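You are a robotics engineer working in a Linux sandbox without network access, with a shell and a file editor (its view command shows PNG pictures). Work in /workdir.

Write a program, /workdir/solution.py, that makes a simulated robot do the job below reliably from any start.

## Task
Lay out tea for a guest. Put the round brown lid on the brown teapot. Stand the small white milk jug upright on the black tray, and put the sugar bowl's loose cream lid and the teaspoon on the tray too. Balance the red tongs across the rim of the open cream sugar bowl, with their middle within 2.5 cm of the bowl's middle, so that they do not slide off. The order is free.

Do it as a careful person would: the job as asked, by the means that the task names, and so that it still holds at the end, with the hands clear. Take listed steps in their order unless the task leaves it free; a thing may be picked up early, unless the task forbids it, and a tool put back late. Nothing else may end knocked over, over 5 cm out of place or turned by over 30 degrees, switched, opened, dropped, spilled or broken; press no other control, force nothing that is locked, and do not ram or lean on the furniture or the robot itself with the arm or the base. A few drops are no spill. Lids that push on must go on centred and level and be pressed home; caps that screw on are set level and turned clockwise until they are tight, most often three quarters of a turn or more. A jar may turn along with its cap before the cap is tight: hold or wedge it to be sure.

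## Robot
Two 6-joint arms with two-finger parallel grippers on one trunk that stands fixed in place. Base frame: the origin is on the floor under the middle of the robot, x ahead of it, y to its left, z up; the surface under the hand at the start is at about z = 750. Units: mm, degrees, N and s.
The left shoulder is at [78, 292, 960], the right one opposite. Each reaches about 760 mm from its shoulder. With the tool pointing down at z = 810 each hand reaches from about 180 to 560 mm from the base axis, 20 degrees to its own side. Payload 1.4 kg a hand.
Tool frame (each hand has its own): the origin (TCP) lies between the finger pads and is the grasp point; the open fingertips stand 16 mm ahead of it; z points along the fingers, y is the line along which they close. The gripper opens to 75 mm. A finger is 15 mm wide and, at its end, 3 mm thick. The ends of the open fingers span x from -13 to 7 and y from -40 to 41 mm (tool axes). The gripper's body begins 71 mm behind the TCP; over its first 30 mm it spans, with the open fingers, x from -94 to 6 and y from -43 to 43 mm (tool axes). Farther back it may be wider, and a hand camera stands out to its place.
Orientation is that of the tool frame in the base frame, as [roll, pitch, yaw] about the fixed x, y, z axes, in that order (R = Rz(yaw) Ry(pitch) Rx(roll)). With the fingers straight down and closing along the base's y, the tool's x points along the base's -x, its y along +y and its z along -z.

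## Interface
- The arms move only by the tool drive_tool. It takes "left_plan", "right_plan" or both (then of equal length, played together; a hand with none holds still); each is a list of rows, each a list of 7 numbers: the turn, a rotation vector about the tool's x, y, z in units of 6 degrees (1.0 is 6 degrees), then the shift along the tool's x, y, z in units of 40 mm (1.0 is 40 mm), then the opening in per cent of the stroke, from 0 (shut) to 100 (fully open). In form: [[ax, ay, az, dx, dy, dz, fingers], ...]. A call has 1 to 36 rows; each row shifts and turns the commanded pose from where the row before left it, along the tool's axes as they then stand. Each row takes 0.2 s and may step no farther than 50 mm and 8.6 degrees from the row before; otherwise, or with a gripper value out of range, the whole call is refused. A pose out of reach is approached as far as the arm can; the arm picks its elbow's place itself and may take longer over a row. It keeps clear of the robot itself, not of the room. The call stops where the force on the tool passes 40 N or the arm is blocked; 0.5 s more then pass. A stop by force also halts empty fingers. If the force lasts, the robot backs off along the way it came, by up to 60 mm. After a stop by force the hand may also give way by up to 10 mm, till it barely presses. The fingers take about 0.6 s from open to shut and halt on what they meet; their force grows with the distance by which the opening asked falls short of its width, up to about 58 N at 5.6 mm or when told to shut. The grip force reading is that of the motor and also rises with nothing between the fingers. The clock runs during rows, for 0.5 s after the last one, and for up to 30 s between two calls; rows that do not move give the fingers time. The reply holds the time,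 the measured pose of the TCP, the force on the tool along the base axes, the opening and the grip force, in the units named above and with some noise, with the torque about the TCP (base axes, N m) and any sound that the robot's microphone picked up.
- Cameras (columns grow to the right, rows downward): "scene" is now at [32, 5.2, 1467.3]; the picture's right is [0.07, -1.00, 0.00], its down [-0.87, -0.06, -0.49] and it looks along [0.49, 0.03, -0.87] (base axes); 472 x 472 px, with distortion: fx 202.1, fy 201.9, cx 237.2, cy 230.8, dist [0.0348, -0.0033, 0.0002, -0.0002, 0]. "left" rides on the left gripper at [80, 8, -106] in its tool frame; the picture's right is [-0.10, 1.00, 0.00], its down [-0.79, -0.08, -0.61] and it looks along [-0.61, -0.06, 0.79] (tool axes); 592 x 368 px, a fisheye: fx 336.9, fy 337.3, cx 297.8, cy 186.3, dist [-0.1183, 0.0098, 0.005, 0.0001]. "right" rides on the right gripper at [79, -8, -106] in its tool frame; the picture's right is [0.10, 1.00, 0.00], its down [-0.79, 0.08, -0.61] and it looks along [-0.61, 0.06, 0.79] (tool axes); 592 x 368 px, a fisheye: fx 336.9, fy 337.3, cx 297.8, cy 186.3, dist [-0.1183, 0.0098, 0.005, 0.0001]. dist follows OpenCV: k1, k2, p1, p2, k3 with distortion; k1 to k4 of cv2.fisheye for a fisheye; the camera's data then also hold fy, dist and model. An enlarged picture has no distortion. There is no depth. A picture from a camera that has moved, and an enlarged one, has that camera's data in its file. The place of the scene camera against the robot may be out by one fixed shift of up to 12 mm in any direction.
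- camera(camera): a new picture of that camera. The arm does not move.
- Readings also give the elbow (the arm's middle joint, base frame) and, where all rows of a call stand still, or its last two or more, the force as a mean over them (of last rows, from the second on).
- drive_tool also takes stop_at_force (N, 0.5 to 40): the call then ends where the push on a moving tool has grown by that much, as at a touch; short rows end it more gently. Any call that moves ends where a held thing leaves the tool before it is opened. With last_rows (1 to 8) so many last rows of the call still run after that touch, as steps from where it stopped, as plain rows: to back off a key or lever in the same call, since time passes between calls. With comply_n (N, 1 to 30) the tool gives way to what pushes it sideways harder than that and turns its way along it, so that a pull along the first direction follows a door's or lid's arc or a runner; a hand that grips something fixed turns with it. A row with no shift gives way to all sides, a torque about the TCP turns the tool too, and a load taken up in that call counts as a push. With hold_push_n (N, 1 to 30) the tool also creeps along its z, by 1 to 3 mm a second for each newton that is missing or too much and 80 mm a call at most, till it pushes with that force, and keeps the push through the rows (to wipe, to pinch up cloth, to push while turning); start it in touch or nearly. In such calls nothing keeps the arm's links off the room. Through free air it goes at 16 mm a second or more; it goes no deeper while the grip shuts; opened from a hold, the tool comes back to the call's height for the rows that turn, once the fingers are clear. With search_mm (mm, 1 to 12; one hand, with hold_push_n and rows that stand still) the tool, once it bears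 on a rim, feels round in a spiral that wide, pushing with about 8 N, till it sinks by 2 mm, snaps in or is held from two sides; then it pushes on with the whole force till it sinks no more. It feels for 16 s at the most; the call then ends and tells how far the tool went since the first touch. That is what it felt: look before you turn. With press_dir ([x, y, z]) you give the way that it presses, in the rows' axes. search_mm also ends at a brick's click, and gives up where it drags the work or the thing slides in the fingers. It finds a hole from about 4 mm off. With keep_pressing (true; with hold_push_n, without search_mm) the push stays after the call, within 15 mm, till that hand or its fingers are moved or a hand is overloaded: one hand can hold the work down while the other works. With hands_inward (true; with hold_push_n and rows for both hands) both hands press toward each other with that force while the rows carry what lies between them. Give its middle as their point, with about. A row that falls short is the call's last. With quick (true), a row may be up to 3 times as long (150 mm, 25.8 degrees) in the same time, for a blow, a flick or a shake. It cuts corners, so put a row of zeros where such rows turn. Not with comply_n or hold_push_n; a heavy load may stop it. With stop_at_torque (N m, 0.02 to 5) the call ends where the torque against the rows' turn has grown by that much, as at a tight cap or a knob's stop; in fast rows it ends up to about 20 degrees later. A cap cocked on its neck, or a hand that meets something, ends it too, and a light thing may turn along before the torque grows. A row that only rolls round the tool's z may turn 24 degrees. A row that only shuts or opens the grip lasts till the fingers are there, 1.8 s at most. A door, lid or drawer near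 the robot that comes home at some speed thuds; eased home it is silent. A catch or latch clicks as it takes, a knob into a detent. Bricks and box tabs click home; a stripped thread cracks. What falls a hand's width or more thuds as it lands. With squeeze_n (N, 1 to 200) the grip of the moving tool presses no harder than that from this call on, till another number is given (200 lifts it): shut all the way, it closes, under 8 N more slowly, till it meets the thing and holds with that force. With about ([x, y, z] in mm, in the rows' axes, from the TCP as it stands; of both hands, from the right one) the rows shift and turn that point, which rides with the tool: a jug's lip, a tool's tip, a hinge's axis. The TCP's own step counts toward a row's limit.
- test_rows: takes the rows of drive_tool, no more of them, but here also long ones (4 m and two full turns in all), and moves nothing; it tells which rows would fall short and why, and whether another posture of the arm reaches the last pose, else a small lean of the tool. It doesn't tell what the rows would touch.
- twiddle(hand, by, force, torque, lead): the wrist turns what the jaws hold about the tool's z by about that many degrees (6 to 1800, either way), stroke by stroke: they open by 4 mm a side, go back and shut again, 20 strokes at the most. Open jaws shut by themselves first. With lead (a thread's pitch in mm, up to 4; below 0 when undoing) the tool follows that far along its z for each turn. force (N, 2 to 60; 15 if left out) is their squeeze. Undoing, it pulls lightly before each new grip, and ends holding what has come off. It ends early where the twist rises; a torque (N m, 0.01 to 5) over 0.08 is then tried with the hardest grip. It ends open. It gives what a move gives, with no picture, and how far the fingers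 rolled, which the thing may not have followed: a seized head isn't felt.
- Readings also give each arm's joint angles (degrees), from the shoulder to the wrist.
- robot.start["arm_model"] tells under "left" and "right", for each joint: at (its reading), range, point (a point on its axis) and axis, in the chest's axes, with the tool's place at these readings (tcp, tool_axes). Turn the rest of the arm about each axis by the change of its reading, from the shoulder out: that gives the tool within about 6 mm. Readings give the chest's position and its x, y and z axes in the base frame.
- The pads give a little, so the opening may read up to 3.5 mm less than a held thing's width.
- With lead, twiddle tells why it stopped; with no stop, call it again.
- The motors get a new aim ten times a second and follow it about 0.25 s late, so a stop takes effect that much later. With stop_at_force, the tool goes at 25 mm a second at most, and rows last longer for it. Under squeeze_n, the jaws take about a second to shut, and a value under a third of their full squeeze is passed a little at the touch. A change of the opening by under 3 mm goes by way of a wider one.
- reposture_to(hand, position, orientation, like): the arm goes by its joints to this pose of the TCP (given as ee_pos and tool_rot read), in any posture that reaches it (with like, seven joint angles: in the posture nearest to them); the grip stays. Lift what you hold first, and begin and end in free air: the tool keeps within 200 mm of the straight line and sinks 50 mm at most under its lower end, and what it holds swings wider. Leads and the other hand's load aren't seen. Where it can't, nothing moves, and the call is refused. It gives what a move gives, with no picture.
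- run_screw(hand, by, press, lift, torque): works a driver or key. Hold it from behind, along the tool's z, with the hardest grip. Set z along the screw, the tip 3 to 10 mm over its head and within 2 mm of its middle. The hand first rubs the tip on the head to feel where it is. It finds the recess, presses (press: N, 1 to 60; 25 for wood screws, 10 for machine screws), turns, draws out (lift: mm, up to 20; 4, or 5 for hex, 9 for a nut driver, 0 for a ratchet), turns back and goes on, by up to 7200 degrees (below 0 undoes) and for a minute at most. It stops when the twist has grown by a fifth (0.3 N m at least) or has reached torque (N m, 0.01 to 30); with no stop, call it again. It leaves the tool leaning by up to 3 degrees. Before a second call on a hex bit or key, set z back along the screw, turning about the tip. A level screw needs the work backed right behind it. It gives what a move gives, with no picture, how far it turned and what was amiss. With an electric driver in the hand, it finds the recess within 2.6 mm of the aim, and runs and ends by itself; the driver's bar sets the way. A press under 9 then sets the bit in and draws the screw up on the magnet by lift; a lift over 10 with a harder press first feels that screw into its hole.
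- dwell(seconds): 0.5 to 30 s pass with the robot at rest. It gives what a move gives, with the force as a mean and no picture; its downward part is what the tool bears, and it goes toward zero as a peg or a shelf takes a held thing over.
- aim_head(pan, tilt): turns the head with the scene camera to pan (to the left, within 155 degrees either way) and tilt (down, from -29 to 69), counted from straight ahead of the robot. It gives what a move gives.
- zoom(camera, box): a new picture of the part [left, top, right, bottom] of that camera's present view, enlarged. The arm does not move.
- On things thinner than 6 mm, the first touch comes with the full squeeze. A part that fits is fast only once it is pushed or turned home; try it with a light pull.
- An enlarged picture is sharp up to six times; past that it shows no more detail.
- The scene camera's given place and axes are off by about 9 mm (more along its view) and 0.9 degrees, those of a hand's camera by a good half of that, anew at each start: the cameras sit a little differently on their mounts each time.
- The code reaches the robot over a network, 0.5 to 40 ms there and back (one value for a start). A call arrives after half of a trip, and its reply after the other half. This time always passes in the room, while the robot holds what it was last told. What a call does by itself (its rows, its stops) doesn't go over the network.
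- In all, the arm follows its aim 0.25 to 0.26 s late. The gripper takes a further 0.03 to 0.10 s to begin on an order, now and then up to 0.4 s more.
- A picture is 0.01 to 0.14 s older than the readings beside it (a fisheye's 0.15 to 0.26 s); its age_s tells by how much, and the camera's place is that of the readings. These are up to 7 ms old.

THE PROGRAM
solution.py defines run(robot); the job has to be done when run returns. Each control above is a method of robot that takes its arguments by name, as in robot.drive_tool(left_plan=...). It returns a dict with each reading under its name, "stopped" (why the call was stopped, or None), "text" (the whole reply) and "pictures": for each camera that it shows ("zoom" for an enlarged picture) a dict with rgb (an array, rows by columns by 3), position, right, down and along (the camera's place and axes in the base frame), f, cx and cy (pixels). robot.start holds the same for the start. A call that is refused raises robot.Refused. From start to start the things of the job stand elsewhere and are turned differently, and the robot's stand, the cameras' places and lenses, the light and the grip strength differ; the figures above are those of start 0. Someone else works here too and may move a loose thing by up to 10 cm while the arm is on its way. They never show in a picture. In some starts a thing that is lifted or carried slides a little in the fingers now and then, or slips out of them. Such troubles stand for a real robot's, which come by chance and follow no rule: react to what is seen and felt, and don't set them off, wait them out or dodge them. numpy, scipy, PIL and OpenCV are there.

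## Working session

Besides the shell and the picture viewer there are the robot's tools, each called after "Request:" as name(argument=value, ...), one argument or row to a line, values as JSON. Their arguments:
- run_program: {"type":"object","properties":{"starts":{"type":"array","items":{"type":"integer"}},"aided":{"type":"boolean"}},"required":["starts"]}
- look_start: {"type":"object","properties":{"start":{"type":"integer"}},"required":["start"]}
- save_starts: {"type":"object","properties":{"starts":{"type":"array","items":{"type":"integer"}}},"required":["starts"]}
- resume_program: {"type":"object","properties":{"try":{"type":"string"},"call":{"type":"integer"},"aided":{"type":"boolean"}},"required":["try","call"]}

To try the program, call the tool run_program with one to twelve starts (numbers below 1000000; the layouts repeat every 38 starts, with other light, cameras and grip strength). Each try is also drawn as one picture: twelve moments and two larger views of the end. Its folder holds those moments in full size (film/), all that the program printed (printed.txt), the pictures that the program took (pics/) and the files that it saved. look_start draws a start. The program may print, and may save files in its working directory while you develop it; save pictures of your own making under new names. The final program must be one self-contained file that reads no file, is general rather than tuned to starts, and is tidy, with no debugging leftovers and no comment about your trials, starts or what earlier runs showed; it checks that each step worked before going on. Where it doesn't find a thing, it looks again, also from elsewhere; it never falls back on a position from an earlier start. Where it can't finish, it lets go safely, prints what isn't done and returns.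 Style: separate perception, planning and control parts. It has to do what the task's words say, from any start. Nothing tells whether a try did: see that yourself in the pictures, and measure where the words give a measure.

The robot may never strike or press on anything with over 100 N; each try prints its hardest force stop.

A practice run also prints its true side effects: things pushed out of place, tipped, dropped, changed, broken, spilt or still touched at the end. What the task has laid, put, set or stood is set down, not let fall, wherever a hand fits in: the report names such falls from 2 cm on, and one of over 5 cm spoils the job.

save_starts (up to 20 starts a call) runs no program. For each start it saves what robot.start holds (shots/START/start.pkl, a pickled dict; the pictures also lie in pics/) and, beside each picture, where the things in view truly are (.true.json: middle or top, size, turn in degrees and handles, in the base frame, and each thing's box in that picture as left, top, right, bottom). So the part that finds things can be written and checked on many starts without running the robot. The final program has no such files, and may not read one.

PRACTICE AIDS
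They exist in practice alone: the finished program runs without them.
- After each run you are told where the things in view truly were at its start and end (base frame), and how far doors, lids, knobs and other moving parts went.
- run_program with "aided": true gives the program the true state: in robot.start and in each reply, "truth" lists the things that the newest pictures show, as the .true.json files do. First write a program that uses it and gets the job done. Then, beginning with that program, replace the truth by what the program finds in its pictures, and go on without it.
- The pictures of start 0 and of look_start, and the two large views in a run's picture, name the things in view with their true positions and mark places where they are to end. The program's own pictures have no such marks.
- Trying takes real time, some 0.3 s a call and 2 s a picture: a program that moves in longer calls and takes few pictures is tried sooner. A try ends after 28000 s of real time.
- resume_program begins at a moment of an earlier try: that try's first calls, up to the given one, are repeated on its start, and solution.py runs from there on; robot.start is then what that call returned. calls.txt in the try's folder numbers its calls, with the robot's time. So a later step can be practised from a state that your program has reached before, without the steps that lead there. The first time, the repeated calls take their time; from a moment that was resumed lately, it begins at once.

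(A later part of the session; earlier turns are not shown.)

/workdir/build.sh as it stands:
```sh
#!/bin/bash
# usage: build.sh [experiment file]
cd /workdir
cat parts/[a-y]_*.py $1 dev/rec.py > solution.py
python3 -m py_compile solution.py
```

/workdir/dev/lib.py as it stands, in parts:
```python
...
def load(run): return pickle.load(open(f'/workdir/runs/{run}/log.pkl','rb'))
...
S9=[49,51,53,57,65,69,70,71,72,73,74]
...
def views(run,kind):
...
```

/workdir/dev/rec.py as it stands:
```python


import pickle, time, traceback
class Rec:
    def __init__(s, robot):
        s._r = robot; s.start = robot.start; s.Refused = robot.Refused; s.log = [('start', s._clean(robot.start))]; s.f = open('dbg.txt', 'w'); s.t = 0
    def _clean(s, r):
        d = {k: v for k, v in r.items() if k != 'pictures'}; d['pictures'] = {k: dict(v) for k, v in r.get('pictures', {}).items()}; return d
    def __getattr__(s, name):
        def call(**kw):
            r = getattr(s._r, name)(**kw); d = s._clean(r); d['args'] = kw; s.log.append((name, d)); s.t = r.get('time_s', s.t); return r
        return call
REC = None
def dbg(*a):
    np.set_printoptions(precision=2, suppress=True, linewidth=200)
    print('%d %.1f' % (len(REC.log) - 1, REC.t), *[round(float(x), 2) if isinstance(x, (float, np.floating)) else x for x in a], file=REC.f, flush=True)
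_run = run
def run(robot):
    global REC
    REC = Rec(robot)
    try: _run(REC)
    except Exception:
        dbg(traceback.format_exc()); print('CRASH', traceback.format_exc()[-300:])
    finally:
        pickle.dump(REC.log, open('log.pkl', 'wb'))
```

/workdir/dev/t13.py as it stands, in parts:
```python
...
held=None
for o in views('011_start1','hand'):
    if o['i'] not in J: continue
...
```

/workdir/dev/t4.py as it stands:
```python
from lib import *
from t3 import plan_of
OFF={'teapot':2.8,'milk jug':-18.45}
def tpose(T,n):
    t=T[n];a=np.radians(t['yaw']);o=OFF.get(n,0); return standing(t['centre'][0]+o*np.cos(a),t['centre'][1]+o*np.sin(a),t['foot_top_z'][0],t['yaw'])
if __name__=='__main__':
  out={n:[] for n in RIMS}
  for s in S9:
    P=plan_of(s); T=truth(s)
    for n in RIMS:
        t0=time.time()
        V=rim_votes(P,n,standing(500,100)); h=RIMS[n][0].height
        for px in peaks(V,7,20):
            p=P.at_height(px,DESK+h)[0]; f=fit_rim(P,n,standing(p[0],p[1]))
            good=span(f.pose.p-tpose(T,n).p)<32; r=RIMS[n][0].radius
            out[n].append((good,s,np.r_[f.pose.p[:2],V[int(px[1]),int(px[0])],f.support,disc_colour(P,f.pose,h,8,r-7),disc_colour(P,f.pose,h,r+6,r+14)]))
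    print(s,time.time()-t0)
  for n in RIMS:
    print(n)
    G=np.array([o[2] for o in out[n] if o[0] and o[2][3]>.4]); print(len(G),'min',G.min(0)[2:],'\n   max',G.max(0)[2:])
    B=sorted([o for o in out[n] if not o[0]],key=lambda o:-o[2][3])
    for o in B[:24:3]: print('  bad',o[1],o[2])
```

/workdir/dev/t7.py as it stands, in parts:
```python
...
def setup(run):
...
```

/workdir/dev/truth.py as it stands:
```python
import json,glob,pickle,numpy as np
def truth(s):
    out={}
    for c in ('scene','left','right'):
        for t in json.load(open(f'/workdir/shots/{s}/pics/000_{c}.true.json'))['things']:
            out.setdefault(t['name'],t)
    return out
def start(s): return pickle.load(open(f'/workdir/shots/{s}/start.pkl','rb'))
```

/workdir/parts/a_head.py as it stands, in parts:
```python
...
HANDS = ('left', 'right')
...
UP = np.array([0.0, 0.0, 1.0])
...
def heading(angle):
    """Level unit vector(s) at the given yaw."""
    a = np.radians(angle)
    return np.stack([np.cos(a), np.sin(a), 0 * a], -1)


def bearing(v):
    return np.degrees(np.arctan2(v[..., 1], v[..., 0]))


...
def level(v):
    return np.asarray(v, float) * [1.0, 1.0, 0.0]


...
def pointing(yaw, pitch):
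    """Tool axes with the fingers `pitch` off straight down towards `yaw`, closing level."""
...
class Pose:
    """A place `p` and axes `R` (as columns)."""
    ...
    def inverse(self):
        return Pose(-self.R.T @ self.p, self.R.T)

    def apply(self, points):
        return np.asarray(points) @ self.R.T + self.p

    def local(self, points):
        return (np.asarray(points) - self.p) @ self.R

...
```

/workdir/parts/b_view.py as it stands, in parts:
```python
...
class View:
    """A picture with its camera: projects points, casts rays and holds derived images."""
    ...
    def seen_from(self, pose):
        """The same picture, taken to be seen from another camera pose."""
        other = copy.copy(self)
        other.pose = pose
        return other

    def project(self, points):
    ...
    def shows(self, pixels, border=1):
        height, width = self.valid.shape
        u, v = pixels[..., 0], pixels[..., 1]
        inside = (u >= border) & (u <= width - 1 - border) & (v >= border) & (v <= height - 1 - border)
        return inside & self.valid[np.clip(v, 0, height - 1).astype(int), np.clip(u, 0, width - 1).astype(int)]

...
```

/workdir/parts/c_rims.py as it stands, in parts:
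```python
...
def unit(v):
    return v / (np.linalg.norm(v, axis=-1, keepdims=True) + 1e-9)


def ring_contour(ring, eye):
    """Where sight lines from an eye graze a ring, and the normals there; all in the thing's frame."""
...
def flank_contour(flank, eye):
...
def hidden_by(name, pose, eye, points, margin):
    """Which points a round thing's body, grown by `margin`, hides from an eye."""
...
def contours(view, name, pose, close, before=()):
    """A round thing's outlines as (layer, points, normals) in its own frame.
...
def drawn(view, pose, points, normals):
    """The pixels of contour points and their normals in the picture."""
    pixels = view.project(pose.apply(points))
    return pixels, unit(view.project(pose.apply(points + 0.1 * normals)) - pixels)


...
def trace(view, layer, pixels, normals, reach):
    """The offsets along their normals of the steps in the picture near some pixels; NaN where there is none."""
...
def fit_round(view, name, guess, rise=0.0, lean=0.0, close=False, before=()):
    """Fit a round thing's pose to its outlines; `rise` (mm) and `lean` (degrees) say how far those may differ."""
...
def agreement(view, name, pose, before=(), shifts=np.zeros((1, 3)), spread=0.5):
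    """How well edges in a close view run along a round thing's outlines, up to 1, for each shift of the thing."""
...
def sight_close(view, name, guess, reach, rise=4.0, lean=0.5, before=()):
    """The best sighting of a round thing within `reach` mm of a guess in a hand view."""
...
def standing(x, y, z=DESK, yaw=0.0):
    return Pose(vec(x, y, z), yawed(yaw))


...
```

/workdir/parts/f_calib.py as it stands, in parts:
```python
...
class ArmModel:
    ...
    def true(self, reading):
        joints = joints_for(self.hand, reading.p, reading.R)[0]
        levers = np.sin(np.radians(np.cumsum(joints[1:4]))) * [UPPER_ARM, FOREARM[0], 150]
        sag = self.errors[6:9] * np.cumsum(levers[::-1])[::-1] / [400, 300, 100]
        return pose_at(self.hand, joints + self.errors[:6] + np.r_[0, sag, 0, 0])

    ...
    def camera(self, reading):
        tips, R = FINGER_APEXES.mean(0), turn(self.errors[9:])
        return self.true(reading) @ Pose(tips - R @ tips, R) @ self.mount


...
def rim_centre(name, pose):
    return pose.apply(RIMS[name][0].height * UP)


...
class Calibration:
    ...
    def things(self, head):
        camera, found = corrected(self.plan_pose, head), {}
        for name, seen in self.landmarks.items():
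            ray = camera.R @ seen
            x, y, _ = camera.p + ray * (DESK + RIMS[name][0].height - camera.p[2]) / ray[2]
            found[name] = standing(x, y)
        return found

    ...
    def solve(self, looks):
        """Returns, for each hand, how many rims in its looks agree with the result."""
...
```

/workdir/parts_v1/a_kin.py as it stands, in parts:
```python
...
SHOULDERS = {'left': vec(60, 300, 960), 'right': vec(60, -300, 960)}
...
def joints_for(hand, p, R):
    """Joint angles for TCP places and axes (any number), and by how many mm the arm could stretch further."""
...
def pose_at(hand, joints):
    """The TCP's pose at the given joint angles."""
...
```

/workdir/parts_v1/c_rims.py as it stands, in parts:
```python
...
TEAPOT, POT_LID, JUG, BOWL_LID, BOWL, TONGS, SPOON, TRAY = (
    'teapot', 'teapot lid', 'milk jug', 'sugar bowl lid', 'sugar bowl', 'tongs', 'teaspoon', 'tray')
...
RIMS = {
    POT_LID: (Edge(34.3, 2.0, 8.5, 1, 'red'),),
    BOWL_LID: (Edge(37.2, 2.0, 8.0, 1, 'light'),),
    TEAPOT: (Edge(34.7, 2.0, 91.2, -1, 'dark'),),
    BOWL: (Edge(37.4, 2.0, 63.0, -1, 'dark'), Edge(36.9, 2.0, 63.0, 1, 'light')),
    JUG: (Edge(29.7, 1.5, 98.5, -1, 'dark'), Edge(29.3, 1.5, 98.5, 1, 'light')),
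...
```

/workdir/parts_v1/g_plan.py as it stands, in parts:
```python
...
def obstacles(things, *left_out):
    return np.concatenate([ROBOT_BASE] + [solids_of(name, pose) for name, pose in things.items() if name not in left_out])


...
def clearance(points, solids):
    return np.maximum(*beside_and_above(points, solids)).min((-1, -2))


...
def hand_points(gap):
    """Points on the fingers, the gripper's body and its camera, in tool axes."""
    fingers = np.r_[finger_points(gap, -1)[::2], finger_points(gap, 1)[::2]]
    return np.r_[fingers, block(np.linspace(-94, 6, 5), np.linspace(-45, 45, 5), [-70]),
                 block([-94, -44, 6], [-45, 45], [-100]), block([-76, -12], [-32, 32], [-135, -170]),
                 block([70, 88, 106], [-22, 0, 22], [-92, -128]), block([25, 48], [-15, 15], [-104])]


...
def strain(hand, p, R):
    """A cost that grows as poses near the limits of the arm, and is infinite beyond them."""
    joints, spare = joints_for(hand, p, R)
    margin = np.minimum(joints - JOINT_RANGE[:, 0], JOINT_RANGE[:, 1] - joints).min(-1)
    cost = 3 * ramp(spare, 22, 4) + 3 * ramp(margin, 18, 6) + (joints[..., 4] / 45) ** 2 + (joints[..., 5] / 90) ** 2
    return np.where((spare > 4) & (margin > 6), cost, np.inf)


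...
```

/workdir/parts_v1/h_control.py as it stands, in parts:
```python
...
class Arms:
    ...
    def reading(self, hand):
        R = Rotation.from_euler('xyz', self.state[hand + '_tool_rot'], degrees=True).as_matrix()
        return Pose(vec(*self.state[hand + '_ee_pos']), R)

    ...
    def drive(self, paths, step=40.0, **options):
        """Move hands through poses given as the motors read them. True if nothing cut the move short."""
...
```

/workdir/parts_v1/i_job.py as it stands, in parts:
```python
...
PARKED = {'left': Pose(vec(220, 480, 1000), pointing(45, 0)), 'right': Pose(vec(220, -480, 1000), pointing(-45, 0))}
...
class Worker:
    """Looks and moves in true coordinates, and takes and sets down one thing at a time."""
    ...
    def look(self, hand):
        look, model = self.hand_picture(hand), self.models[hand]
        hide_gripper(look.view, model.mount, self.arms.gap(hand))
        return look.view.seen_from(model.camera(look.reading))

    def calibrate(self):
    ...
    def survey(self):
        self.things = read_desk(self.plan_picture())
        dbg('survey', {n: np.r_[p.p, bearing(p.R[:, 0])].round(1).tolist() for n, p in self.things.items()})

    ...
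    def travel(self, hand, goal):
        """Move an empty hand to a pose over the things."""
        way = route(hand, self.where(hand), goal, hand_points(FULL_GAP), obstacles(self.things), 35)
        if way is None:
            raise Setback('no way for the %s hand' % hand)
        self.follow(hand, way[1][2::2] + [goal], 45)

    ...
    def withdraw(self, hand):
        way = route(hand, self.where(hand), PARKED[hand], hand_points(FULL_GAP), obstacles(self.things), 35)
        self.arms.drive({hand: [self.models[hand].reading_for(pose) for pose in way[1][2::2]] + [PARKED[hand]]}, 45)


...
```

View /workdir/v/a.png

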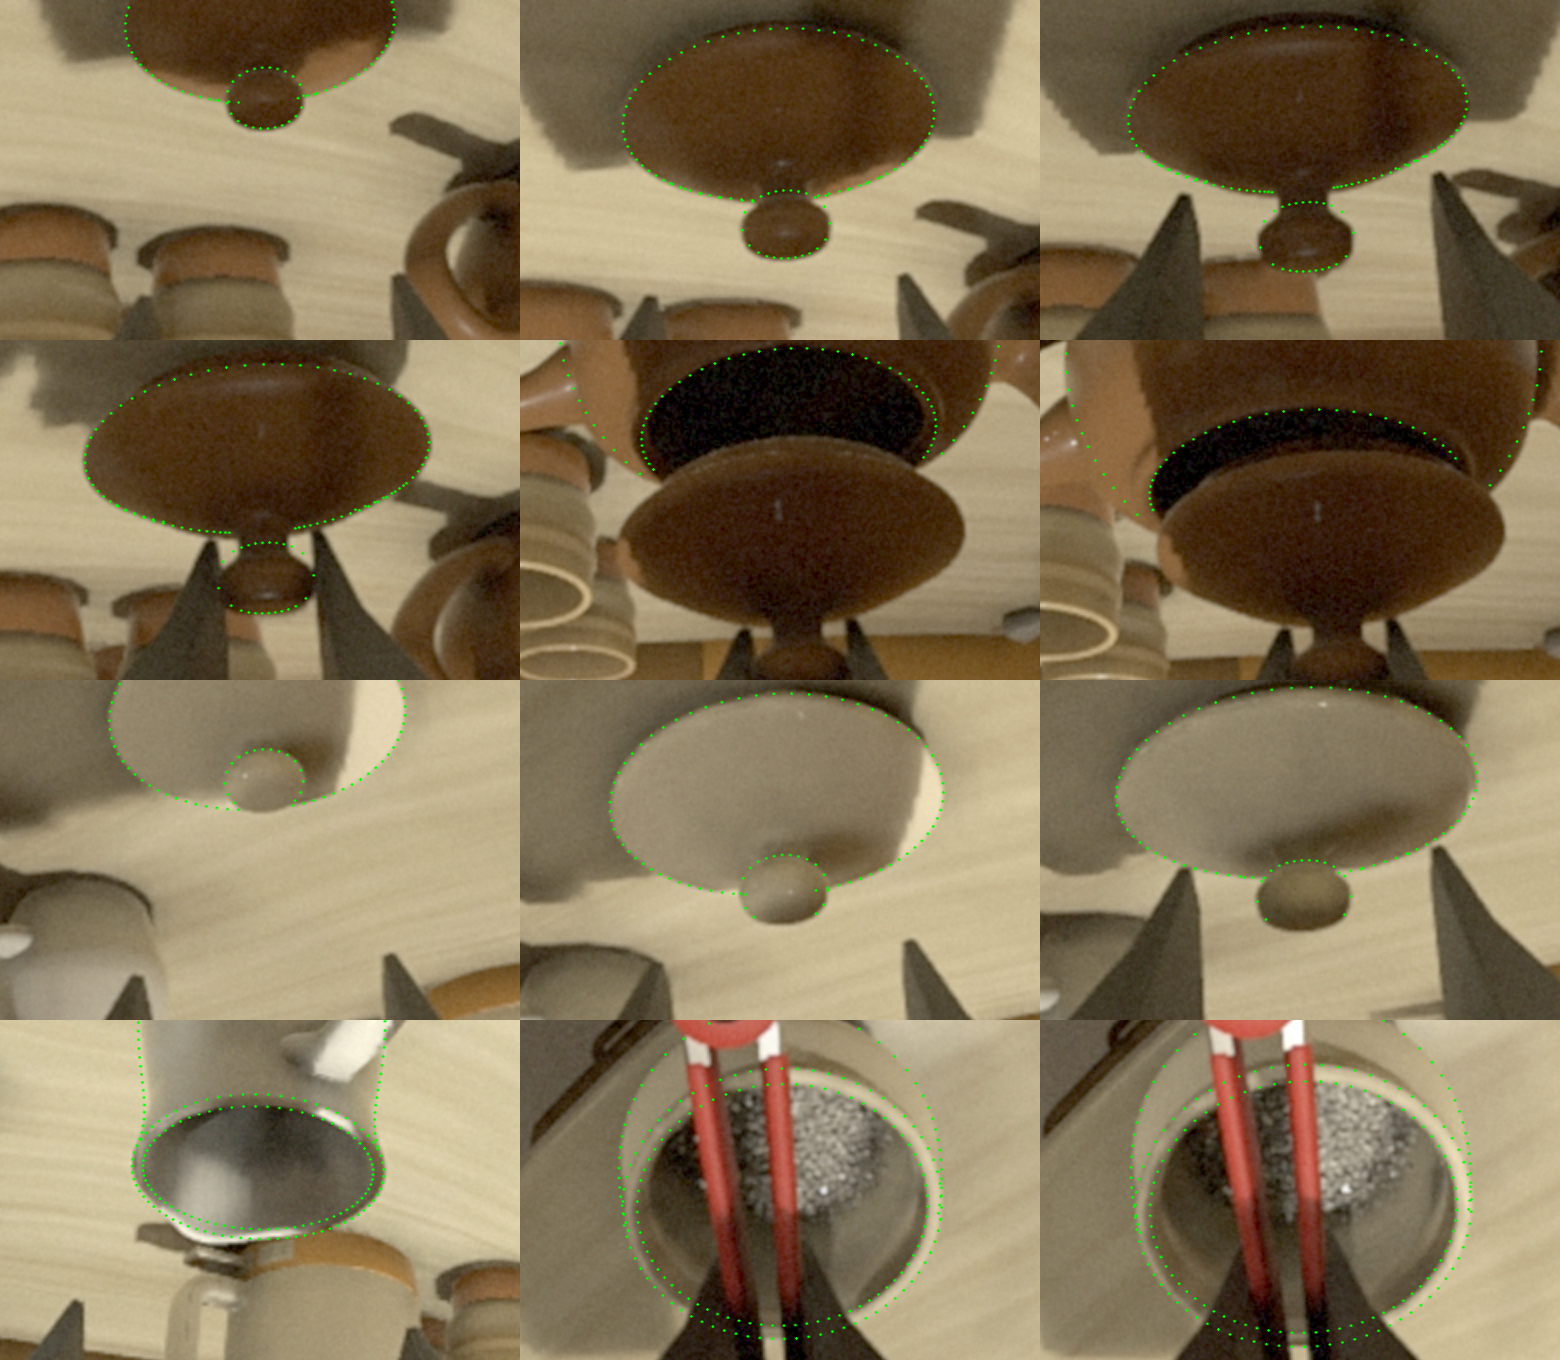

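```bash
cd /workdir/dev && cat t7.py; cat t3.py | head -20; python3 -c "
import json,glob
for s in (0,1,2,5):
  f=glob.glob(f'../shots/{s}/**/*scene*.true.json',recursive=True)[0]
  d=json.load(open(f)); d=d if isinstance(d,list) else d.get('things',d)
  for t in d:
    if s==0 or t['name'] in ('teapot','teapot lid','tongs'): print(s,{k:v for k,v in t.items() if k!='box'})
" | cut -c1-260
```

```text
from lib import *
from t4 import tpose
def reading(d,h): return Pose(vec(*d[h+'_ee_pos']),Rotation.from_euler('xyz',d[h+'_tool_rot'],degrees=True).as_matrix())
def setup(run):
    L=load(run); ov=[pic(d) for t,d in L if t=='scene'][0]; tiles=[pic(d) for t,d in L if t=='tile']
    for t in tiles: match_exposure(t,ov)
    P=plan_view(tiles+[ov],ov.pose.p,(130,900),(-560,720),1.0)
    F={n:f.pose for n in RIMS if (f:=find_round(P,n))}
    looks=[Look(t[4:],reading(L[i-1][1],t[4:]),pic(d)) for i,(t,d) in enumerate(L) if t.startswith('cam ')]
    C=Calibration(P,F)
    for h in HANDS:
        ls=[l for l in looks if l.hand==h]; m0=ls[0].reading.inverse()@ls[0].view.pose
        m=find_mount([l.view for l in ls[:6]],m0); C.arms[h].mount=m or m0; C.arms[h].m0=m0
        if m is None: print('no mount')
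        for l in ls: hide_gripper(l.view,C.arms[h].mount,75)
    return C,looks
if __name__=='__main__':
  ims=[]
  for s in S9:
    C,looks=setup(f'009_start{s}'); T=truth(s)
    r=looks[0].reading; q=pose_at('left',joints_for('left',r.p,r.R)[0]); assert np.abs(q.p-r.p).max()<1e-6 and np.abs(q.R-r.R).max()<1e-6,(q,r)
    dm=[(a.mount.p-a.m0.p).round(1) for a in C.arms.values()]
    t0=time.time(); n=C.solve(looks)
    E=np.array([p.p-tpose(T,k).p for k,p in C.things(C.head).items()])[:,:2]
    print(s,n,len(C.misses),'med %.1f'%np.median(C.misses),'err',E.mean(0),E.std(0),*dm,'%.1fs'%(time.time()-t0))
    for a in C.arms.values(): print('     ',a.errors)
    if s in (57,72):
        for l in looks:
            v=l.view.seen_from(C.arms[l.hand].camera(l.reading)); im=u8(v.rgb+~v.valid[...,None]*vec(0,0,70))
            for k,p in C.things(C.head).items(): draw(im,outline(v,RIMS[k][0],p)[0][::2],r=8)
            ims.append(im)
  save('a',ims,3)
from lib import *
import os
def plan_of(s):
    f=f'/tmp/plan{s}.pkl'
    L=load(f'009_start{s}'); ov=[pic(d) for t,d in L if t=='scene'][0]; tiles=[pic(d) for t,d in L if t=='tile']
    for t in tiles: match_exposure(t,ov)
    return plan_view(tiles+[ov],ov.pose.p,(130,900),(-560,720),1.0)
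if __name__=='__main__':
    ims=[]
    for s in (57,69):
        P=plan_of(s); w=np.median(P.rgb[250:620:4,100:850:4].reshape(-1,3),0); print(w)
        im=np.log(cv2.GaussianBlur(P.rgb,(0,0),1)/w+.05)
        for F in (im.mean(2)*80+170,(im[...,0]-im[...,1])*160+80,(im[...,2]-im[...,0])*200+128):
            ims.append(cv2.resize(F,None,fx=.66,fy=.66,interpolation=cv2.INTER_AREA))
    save('a',[ims[i] for i in (0,3,1,4,2,5)],2)
0 {'name': 'teapot lid', 'centre': [564.0, 174.0, 770.0], 'size': [73.0, 73.0, 40.0], 'yaw': 173.0, 'tilt': 0, 'foot_top_z': [750.0, 790.0], 'handles': [[564.0, 174.0, 786.0]]}
0 {'name': 'teapot', 'centre': [627.0, 350.0, 797.0], 'size': [213.0, 117.0, 94.0], 'yaw': 0.0, 'tilt': 0, 'foot_top_z': [750.0, 844.0], 'handles': [[728.0, 350.0, 804.0]]}
0 {'name': 'milk jug', 'centre': [515.0, 45.0, 800.0], 'size': [115.0, 75.0, 100.0], 'yaw': 75.0, 'tilt': 0, 'foot_top_z': [750.0, 850.0], 'handles': [[529.0, 97.0, 814.0]]}
0 {'name': 'tea tray', 'top': [372.0, -278.0, 755.0], 'size': [310.0, 212.0], 'yaw': -1.0}
0 {'name': 'sugar bowl lid', 'centre': [650.0, 69.0, 768.0], 'size': [78.0, 78.0, 36.0], 'yaw': -95.0, 'tilt': 0, 'foot_top_z': [750.0, 786.0], 'handles': [[650.0, 69.0, 782.0]]}
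0 {'name': 'teaspoon', 'centre': [332.0, -50.0, 757.0], 'size': [140.0, 29.0, 14.0], 'yaw': 14.0, 'tilt': 0, 'foot_top_z': [750.0, 764.0], 'handles': [[313.0, -55.0, 757.0]]}
0 {'name': 'tongs', 'centre': [341.0, 410.0, 765.0], 'size': [165.0, 33.0, 30.0], 'yaw': -90.0, 'tilt': 0, 'foot_top_z': [750.0, 780.0], 'handles': [[332.0, 427.0, 765.0]]}
0 {'name': 'sugar bowl', 'centre': [426.0, 232.0, 782.0], 'size': [89.0, 89.0, 65.0], 'yaw': 124.0, 'tilt': 0, 'foot_top_z': [750.0, 815.0]}
0 {'name': 'leather tray', 'centre': [372.0, -278.0, 761.0], 'size': [322.0, 224.0, 22.0], 'yaw': -1.0, 'tilt': 0, 'foot_top_z': [750.0, 771.0]}
0 {'name': 'top desk drawer', 'centre': [459.0, 80.0, 613.0], 'handles': [[254.0, 80.0, 643.0]], 'moves': 'slides', 'axis': [-1.0, 0.0, 0.0], 'now': 0.0, 'shut_open': [0.0, 360.0]}
1 {'name': 'teapot lid', 'centre': [594.0, 215.0, 770.0], 'size': [73.0, 73.0, 40.0], 'yaw': 63.0, 'tilt': 0, 'foot_top_z': [750.0, 790.0], 'handles': [[594.0, 215.0, 786.0]]}
1 {'name': 'teapot', 'centre': [636.0, 390.0, 797.0], 'size': [213.0, 117.0, 94.0], 'yaw': -94.0, 'tilt': 0, 'foot_top_z': [750.0, 844.0], 'handles': [[629.0, 290.0, 804.0]]}
1 {'name': 'tongs', 'centre': [451.0, 282.0, 765.0], 'size': [165.0, 33.0, 30.0], 'yaw': -90.0, 'tilt': 0, 'foot_top_z': [750.0, 780.0], 'handles': [[442.0, 299.0, 765.0]]}
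2 {'name': 'teapot lid', 'centre': [569.0, 174.0, 770.0], 'size': [73.0, 73.0, 40.0], 'yaw': 92.0, 'tilt': 0, 'foot_top_z': [750.0, 790.0], 'handles': [[569.0, 174.0, 786.0]]}
2 {'name': 'teapot', 'centre': [537.0, 357.0, 797.0], 'size': [213.0, 117.0, 94.0], 'yaw': -48.0, 'tilt': 0, 'foot_top_z': [750.0, 844.0], 'handles': [[604.0, 283.0, 804.0]]}
2 {'name': 'tongs', 'centre': [325.0, 305.0, 765.0], 'size': [165.0, 33.0, 30.0], 'yaw': -90.0, 'tilt': 0, 'foot_top_z': [750.0, 780.0], 'handles': [[316.0, 322.0, 765.0]]}
5 {'name': 'teapot lid', 'centre': [541.0, 201.0, 770.0], 'size': [73.0, 73.0, 40.0], 'yaw': 142.0, 'tilt': 0, 'foot_top_z': [750.0, 790.0], 'handles': [[541.0, 201.0, 786.0]]}
5 {'name': 'teapot', 'centre': [666.0, 439.0, 797.0], 'size': [213.0, 117.0, 94.0], 'yaw': 172.0, 'tilt': 0, 'foot_top_z': [750.0, 844.0], 'handles': [[567.0, 454.0, 804.0]]}
5 {'name': 'tongs', 'centre': [389.0, 434.0, 765.0], 'size': [165.0, 33.0, 30.0], 'yaw': -90.0, 'tilt': 0, 'foot_top_z': [750.0, 780.0], 'handles': [[380.0, 451.0, 765.0]]}
```

```bash
cd /workdir/dev && cat > t14.py <<'E'
from lib import *
import os
from t7 import setup
f='/tmp/sights.pkl'
if not os.path.exists(f):
    S=[]
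    for s in S9:
        C,looks=setup(f'009_start{s}'); print(s,C.solve(looks),len(C.misses),np.median(C.misses).round(2))
        for l in looks:
            v=l.view.seen_from(C.arms[l.hand].camera(l.reading)); v.layers={}
            S.append((dict(v.__dict__,pose=(v.pose.p,v.pose.R),rgb=v.rgb.astype(np.uint8)),{n:p.p for n,p in C.things(C.head).items()}))
    pickle.dump(S,open(f,'wb'))
def mk(d):
    v=View.__new__(View); v.__dict__.update(d); v.pose=Pose(*d['pose']); v.rgb=v.rgb.astype(np.float32); v.layers={}; return v
S=[(mk(d),t) for d,t in pickle.load(open(f,'rb'))]
def items(n):
    out=[]
    for v,t in S:
        if n not in t: continue
        p=standing(*t[n]); d=np.linalg.norm(rim_centre(n,p)-v.pose.p)
        if d<330 and v.shows(v.project(p.apply(contours(v,n,p,True)[0][1]))).mean()>.6: out.append([v,p,()])
    J={43:POT_LID,47:POT_LID,53:POT_LID,60:TEAPOT,68:TEAPOT,80:BOWL_LID,84:BOWL_LID,88:BOWL_LID,137:JUG,159:BOWL,163:BOWL}
    for o in views('011_start1','hand'):
        if o['i']==53: held=o['tool'].inverse()@o['things'][POT_LID]
        if J.get(o['i'])==n:
            b=[(POT_LID,sight_close(o['view'],POT_LID,o['tool']@held,6,4,4).pose)] if n==TEAPOT else ()
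            out+=[[o['view'],sight_close(o['view'],n,o['things'][n],14,before=b).pose,b]]*3
    return out
def fit(n,its,belly=None):
    for rnd in range(8):
        rings=RIMS[n]+KNOBS.get(n,()); nf=len(FLANKS[n][0]); ns=3*len(rings)+nf; H=np.zeros((ns,ns)); g=np.zeros(ns); sup=[]; rms=[]
        for it in its:
            v,p,b=it; p=it[1]=fit_round(v,n,p,3,.5,True,b).pose; sup.append(agreement(v,n,p,b)[0]); eye=p.local(v.pose.p)
            parts=[ring_contour(r,eye) for r in rings]+[flank_contour(FLANKS[n],eye)]; P,N=map(np.concatenate,zip(*parts))
            D=np.zeros((len(P),ns,3)); k=0; rad=unit(level(P))
            for j,r in enumerate(rings):
                m=slice(k,k+len(parts[j][0])); k=m.stop; c=P[m]-r.side*r.tube*N[m]; D[m,3*j]=unit(level(c)); D[m,3*j+1]=r.side*N[m]; D[m,3*j+2]=UP
            B=CubicSpline(FLANKS[n][0],np.eye(nf))(P[k:,2]); D[k:,3*len(rings):]=B[...,None]*rad[k:,None]
            hid=hidden_by(n,p,v.pose.p,p.apply(P),-1)
            for o in b: hid|=hidden_by(*o,v.pose.p,p.apply(P),1.5)
            px,nn=drawn(v,p,P,N); t=trace(v,'colour',px,nn,(5,5,4,4,3,3,3,3)[rnd]); ok=np.isfinite(t)&~hid
            D=np.concatenate([D,np.broadcast_to(np.eye(3),(len(P),3,3))],1)
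            Jm=((v.project(p.apply(P[:,None]+.01*D))-px[:,None])*nn[:,None]).sum(-1)[ok]/.01; t=t[ok]; w=1/(1+(t/(1.5 if rnd<4 else .7))**2); rms+=list(np.abs(t))
            A=Jm.T*w@Jm; bb=Jm.T@(w*t); Ai=np.linalg.inv(A[ns:,ns:]+np.diag([.01,.01,.05]))
            H+=A[:ns,:ns]-A[:ns,ns:]@Ai@A[ns:,:ns]; g+=bb[:ns]-A[:ns,ns:]@Ai@bb[ns:]
        x0=np.r_[np.ravel([[r.radius,r.tube,r.height] for r in rings]),FLANKS[n][1]]
        for row,val in belly: 
            a=np.zeros(ns)
            for i,c in row.items(): a[i]=c
            H+=1e5*np.outer(a,a); g+=1e5*a*(val-a@x0)
        x=x0+np.linalg.solve(H+np.eye(ns)*3,g)
        new=tuple(replace(r,radius=x[3*j],tube=x[3*j+1],height=x[3*j+2]) for j,r in enumerate(rings)); RIMS[n]=new[:len(RIMS[n])]
        if n in KNOBS: KNOBS[n]=new[-1:]
        FLANKS[n]=(FLANKS[n][0],tuple(x[-nf:]))
        if rnd in(0,7): print(n,len(its),'sup %.2f med %.2f'%(np.mean(sup),np.median(rms)),x[:-nf],x[-nf:])
if __name__=='__main__':
    for n,c in ((TEAPOT,[({6:1},58.6),({1:1,2:1},93.6)]),(JUG,[({8:1},37.5),({4:1,5:1},100)]),(BOWL,[({8:.5,9:.5},44.2),({4:1,5:1},65)]),(POT_LID,[({0:1,1:1},36.4),({4:1,5:1},40)]),(BOWL_LID,[({0:1,1:1},39.1),({4:1,5:1},36)])):
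        fit(n,items(n),c)
E
time python3 t14.py
```

```text
49 {'left': 11, 'right': 7} 18 0.78
51 {'left': 8, 'right': 1} 9 0.37
53 {'left': 8, 'right': 5} 13 0.63
57 {'left': 9, 'right': 6} 15 1.18
65 {'left': 8, 'right': 6} 14 0.5
69 {'left': 5, 'right': 5} 10 0.91
70 {'left': 7, 'right': 8} 15 0.73
71 {'left': 5, 'right': 1} 6 0.66
72 {'left': 10, 'right': 5} 15 0.75
73 {'left': 10, 'right': 6} 16 0.62
74 {'left': 10, 'right': 4} 14 1.07
teapot 10 sup 0.73 med 0.46 [34.66  1.97 91.63] [47.71 53.27 57.55 58.6  57.87 53.57 48.81 39.96]
teapot 10 sup 0.78 med 0.21 [34.82  2.44 91.16] [46.95 51.53 57.07 58.6  58.6  55.02 51.01 38.29]
milk jug 11 sup 0.74 med 1.12 [29.96  1.44 99.73 29.09  0.88 99.12] [33.23 35.74 37.5  36.39 33.93 31.22 29.28 29.55]
milk jug 11 sup 0.78 med 0.36 [ 29.77   1.08 101.07  29.76  -1.07 101.07] [33.87 34.56 37.5  35.71 33.17 30.52 28.76 29.27]
sugar bowl 24 sup 0.79 med 0.75 [36.08  0.73 64.43 36.88  1.66 63.34] [36.75 41.72 44.21 44.19 42.02 39.96]
sugar bowl 24 sup 0.80 med 0.44 [36.4   0.6  65.01 33.49  3.89 61.11] [35.57 41.84 44.95 43.45 41.36 39.77]
teapot lid 16 sup 0.78 med 0.34 [33.99  2.41  7.82  3.21  6.14 33.86] [34.38 29.72 23.9  14.71  7.07]
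teapot lid 16 sup 0.79 med 0.23 [33.09  3.31  7.26  3.3   5.89 34.11] [35.45 29.35 23.63 16.54  6.65]
sugar bowl lid 9 sup 0.77 med 0.34 [36.84  2.26  7.92  3.73  5.77 30.23] [37.98 31.89 24.06 14.97  7.01]
sugar bowl lid 9 sup 0.78 med 0.34 [36.72  2.38  7.94  3.91  5.7  30.3 ] [38.15 31.9  24.06 14.97  7.01]
real	0m45.018s
user	0m44.000s
sys	0m1.548s
```

```bash
cd /workdir && cat > dev/e8.py <<'E'

def run(robot):
    w=Worker(robot); w.start_readings=dict(w.arms.aim); A=w.arms
    A.opening=dict.fromkeys(HANDS,100.0); A.drive({hand:[PARKED[hand]] for hand in HANDS}); robot.aim_head(pan=8,tilt=56)
    w.calibrate(); w.survey()
    rng=np.random.default_rng(0)
    for name,h,z in ((TEAPOT,'left',55),(JUG,'right',55),(BOWL,'left',35)):
        c=w.things[name].p+z*UP; b=bearing(c-SHOULDERS[h]); mount=w.models[h].mount
        for el,d,sw in ((14,235,0),(22,200,-20),(30,190,20),(40,180,0),(52,180,-15),(62,180,15)):
            R=pointing(b+sw,52.4-el+12); cam=c-d*(np.cos(np.radians(el))*heading(b+sw)-np.sin(np.radians(el))*UP); g=Pose(cam-R@mount.p,R)
            if np.isfinite(strain(h,g.p,g.R)) and clearance(g.apply(hand_points(75)),obstacles(w.things))>15 and g.apply(hand_points(75))[:,2].min()>775:
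                try: w.travel(h,g); w.look(h); dbg('view',name,el)
                except Setback as e: dbg(e)
        if name==TEAPOT:
            for pitch,rad in ((35,540),(50,640),(15,380)):
                g=Pose(level(SHOULDERS[h])+rad*heading(b-10)+930*UP,pointing(b-10,pitch)); w.travel(h,g); dbg('FRICTION')
                for k in range(22):
                    q=joints_for(h,A.aim[h].p,A.aim[h].R)[0]; dq=rng.normal(size=6)*[.6,1.2,1.2,1,.7,.7]*rng.choice([.4,1,1.5])-.2*(q-joints_for(h,g.p,g.R)[0])
                    A.drive({h:[pose_at(h,q+dq)]},15); r=A.reading(h); dbg('J',(q+dq).round(3).tolist(),joints_for(h,r.p,r.R)[0].round(3).tolist())
        w.withdraw(h)
E
./build.sh dev/e8.py
```

```text
(no output)
```

Request:
run_program(
  starts=[1,3],
  aided=true,
)

```text
start 1: the program ran to its end; ended at 122 s after 115 calls; force stops 0; side effects: none; picture: runs/013_start1/film.png
truly, at the start (base frame, mm): teapot lid middle [594.0, 215.0, 770.0], turned 63.0 degrees; teapot middle [636.0, 390.0, 797.0], turned -94.0 degrees; milk jug middle [571.0, -52.0, 800.0], turned 175.0 degrees; tea tray top [410.0, -270.0, 755.0], turned -90.0 degrees; sugar bowl lid middle [530.0, 67.0, 768.0], turned -153.0 degrees; teaspoon middle [325.0, -16.0, 757.0], turned -54.0 degrees; tongs middle [451.0, 282.0, 765.0], turned -90.0 degrees; sugar bowl middle [295.0, 130.0, 782.0], turned 0.0 degrees; leather tray middle [410.0, -270.0, 761.0], turned -90.0 degrees; top desk drawer middle [459.0, 80.0, 613.0], slid to 0.0 (shut 0.0, open 360.0); mobile phone middle [613.0, 579.0, 755.0], turned -84.0 degrees
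truly, at the end (base frame, mm): teapot lid middle [524.0, 202.0, 770.0], turned 63.0 degrees; teapot middle [636.0, 390.0, 797.0], turned -94.0 degrees; milk jug middle [571.0, -52.0, 800.0], turned 175.0 degrees; tea tray top [410.0, -270.0, 755.0], turned -90.0 degrees; sugar bowl lid middle [530.0, 67.0, 768.0], turned -153.0 degrees; teaspoon middle [325.0, -16.0, 757.0], turned -54.0 degrees; tongs middle [451.0, 282.0, 765.0], turned -90.0 degrees; sugar bowl middle [295.0, 130.0, 782.0], turned 0.0 degrees; leather tray middle [410.0, -270.0, 761.0], turned -90.0 degrees; tea bag middle [547.0, -510.0, 760.0]
truly, parts that move: top desk drawer slides from 0 (shut) to 360 (open) mm: 0 at the start, 0 to 0 on the way, 0 at the end; kettle lid turns from 0 (shut) to 80 (open) degrees: 0 at the start, 0 to 0 on the way, 0 at the end; kettle switch turns from 0 (shut) to 14 (open) degrees: 0 at the start, 0 to 0 on the way, 0 at the end; desk light switch rocker turns from -7 (shut) to 7 (open) degrees: 7 at the start, 7 to 7 on the way, 7 at the end; kettle lid button slides from 0 (shut) to 3 (open) mm: -0 at the start, -0 to -0 on the way, -0 at the end; earbud case lid turns from 0 (shut) to 100 (open) degrees: -0 at the start, -0 to -0 on the way, -0 at the end

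start 3: the program ran to its end; ended at 133 s after 121 calls; force stops 0; side effects: none; picture: runs/013_start3/film.png
truly, at the start (base frame, mm): teapot lid middle [552.0, 225.0, 770.0], turned 73.0 degrees; teapot middle [679.0, 453.0, 797.0], turned 180.0 degrees; milk jug middle [558.0, -60.0, 800.0], turned 0.0 degrees; tea tray top [410.0, -270.0, 755.0], turned -90.0 degrees; sugar bowl lid middle [567.0, 121.0, 768.0], turned 11.0 degrees; teaspoon middle [400.0, 59.0, 757.0], turned -12.0 degrees; tongs middle [346.0, 349.0, 765.0], turned -90.0 degrees; sugar bowl middle [429.0, 190.0, 782.0], turned 102.0 degrees; leather tray middle [410.0, -270.0, 761.0], turned -90.0 degrees; top desk drawer middle [459.0, 80.0, 613.0], slid to 0.0 (shut 0.0, open 360.0)
truly, at the end (base frame, mm): teapot lid middle [552.0, 225.0, 770.0], turned 73.0 degrees; teapot middle [679.0, 453.0, 797.0], turned 180.0 degrees; milk jug middle [558.0, -60.0, 800.0], turned 0.0 degrees; tea tray top [410.0, -270.0, 755.0], turned -90.0 degrees; sugar bowl lid middle [567.0, 121.0, 768.0], turned 11.0 degrees; teaspoon middle [400.0, 59.0, 757.0], turned -12.0 degrees; tongs middle [346.0, 349.0, 765.0], turned -90.0 degrees; sugar bowl middle [429.0, 190.0, 782.0], turned 102.0 degrees; leather tray middle [410.0, -270.0, 761.0], turned -90.0 degrees; tea bag middle [547.0, -510.0, 760.0]
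truly, parts that move: top desk drawer slides from 0 (shut) to 360 (open) mm: 0 at the start, 0 to 0 on the way, 0 at the end; kettle lid turns from 0 (shut) to 80 (open) degrees: 0 at the start, 0 to 0 on the way, 0 at the end; kettle switch turns from 0 (shut) to 14 (open) degrees: 0 at the start, 0 to 0 on the way, 0 at the end; desk light switch rocker turns from -7 (shut) to 7 (open) degrees: 7 at the start, 7 to 7 on the way, 7 at the end; kettle lid button slides from 0 (shut) to 3 (open) mm: -0 at the start, -0 to -0 on the way, -0 at the end; earbud case lid turns from 0 (shut) to 100 (open) degrees: -0 at the start, -0 to -0 on the way, -0 at the end; middle desk drawer slides from 0 (shut) to 360 (open) mm: 0 at the start, 0 to 0 on the way, 0 at the end
```

```bash
cd /workdir/dev && grep -v ' J ' ../runs/013_start*/dbg.txt | cut -c1-120 | grep -c view; cat > t15.py <<'E'
from lib import *
import re,matplotlib; matplotlib.use('Agg'); import matplotlib.pyplot as plt
fig,ax=plt.subplots(2,6,figsize=(18,6))
for r,s in enumerate((1,3)):
    G=[]
    for l in open(f'../runs/013_start{s}/dbg.txt'):
        if 'FRICTION' in l: G.append([])
        if ' J ' in l: G[-1].append([eval(x) for x in re.findall(r'\[.*?\]',l)])
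    for g in G:
        g=np.array(g); lag=g[:,0]-g[:,1]; dq=np.diff(g[:,1],axis=0)
        for j in range(6): ax[r,j].plot(dq[:,j],lag[1:,j],'.'); ax[r,j].grid(True)
plt.tight_layout(); plt.savefig('../v/a.png',dpi=90)
E
python3 t15.py
```

```text
4Traceback (most recent call last):
  File "/workdir/dev/t15.py", line 2, in <module>
    import re,matplotlib; matplotlib.use('Agg'); import matplotlib.pyplot as plt
    ^^^^^^^^^^^^^^^^^^^^
ModuleNotFoundError: No module named 'matplotlib'
```

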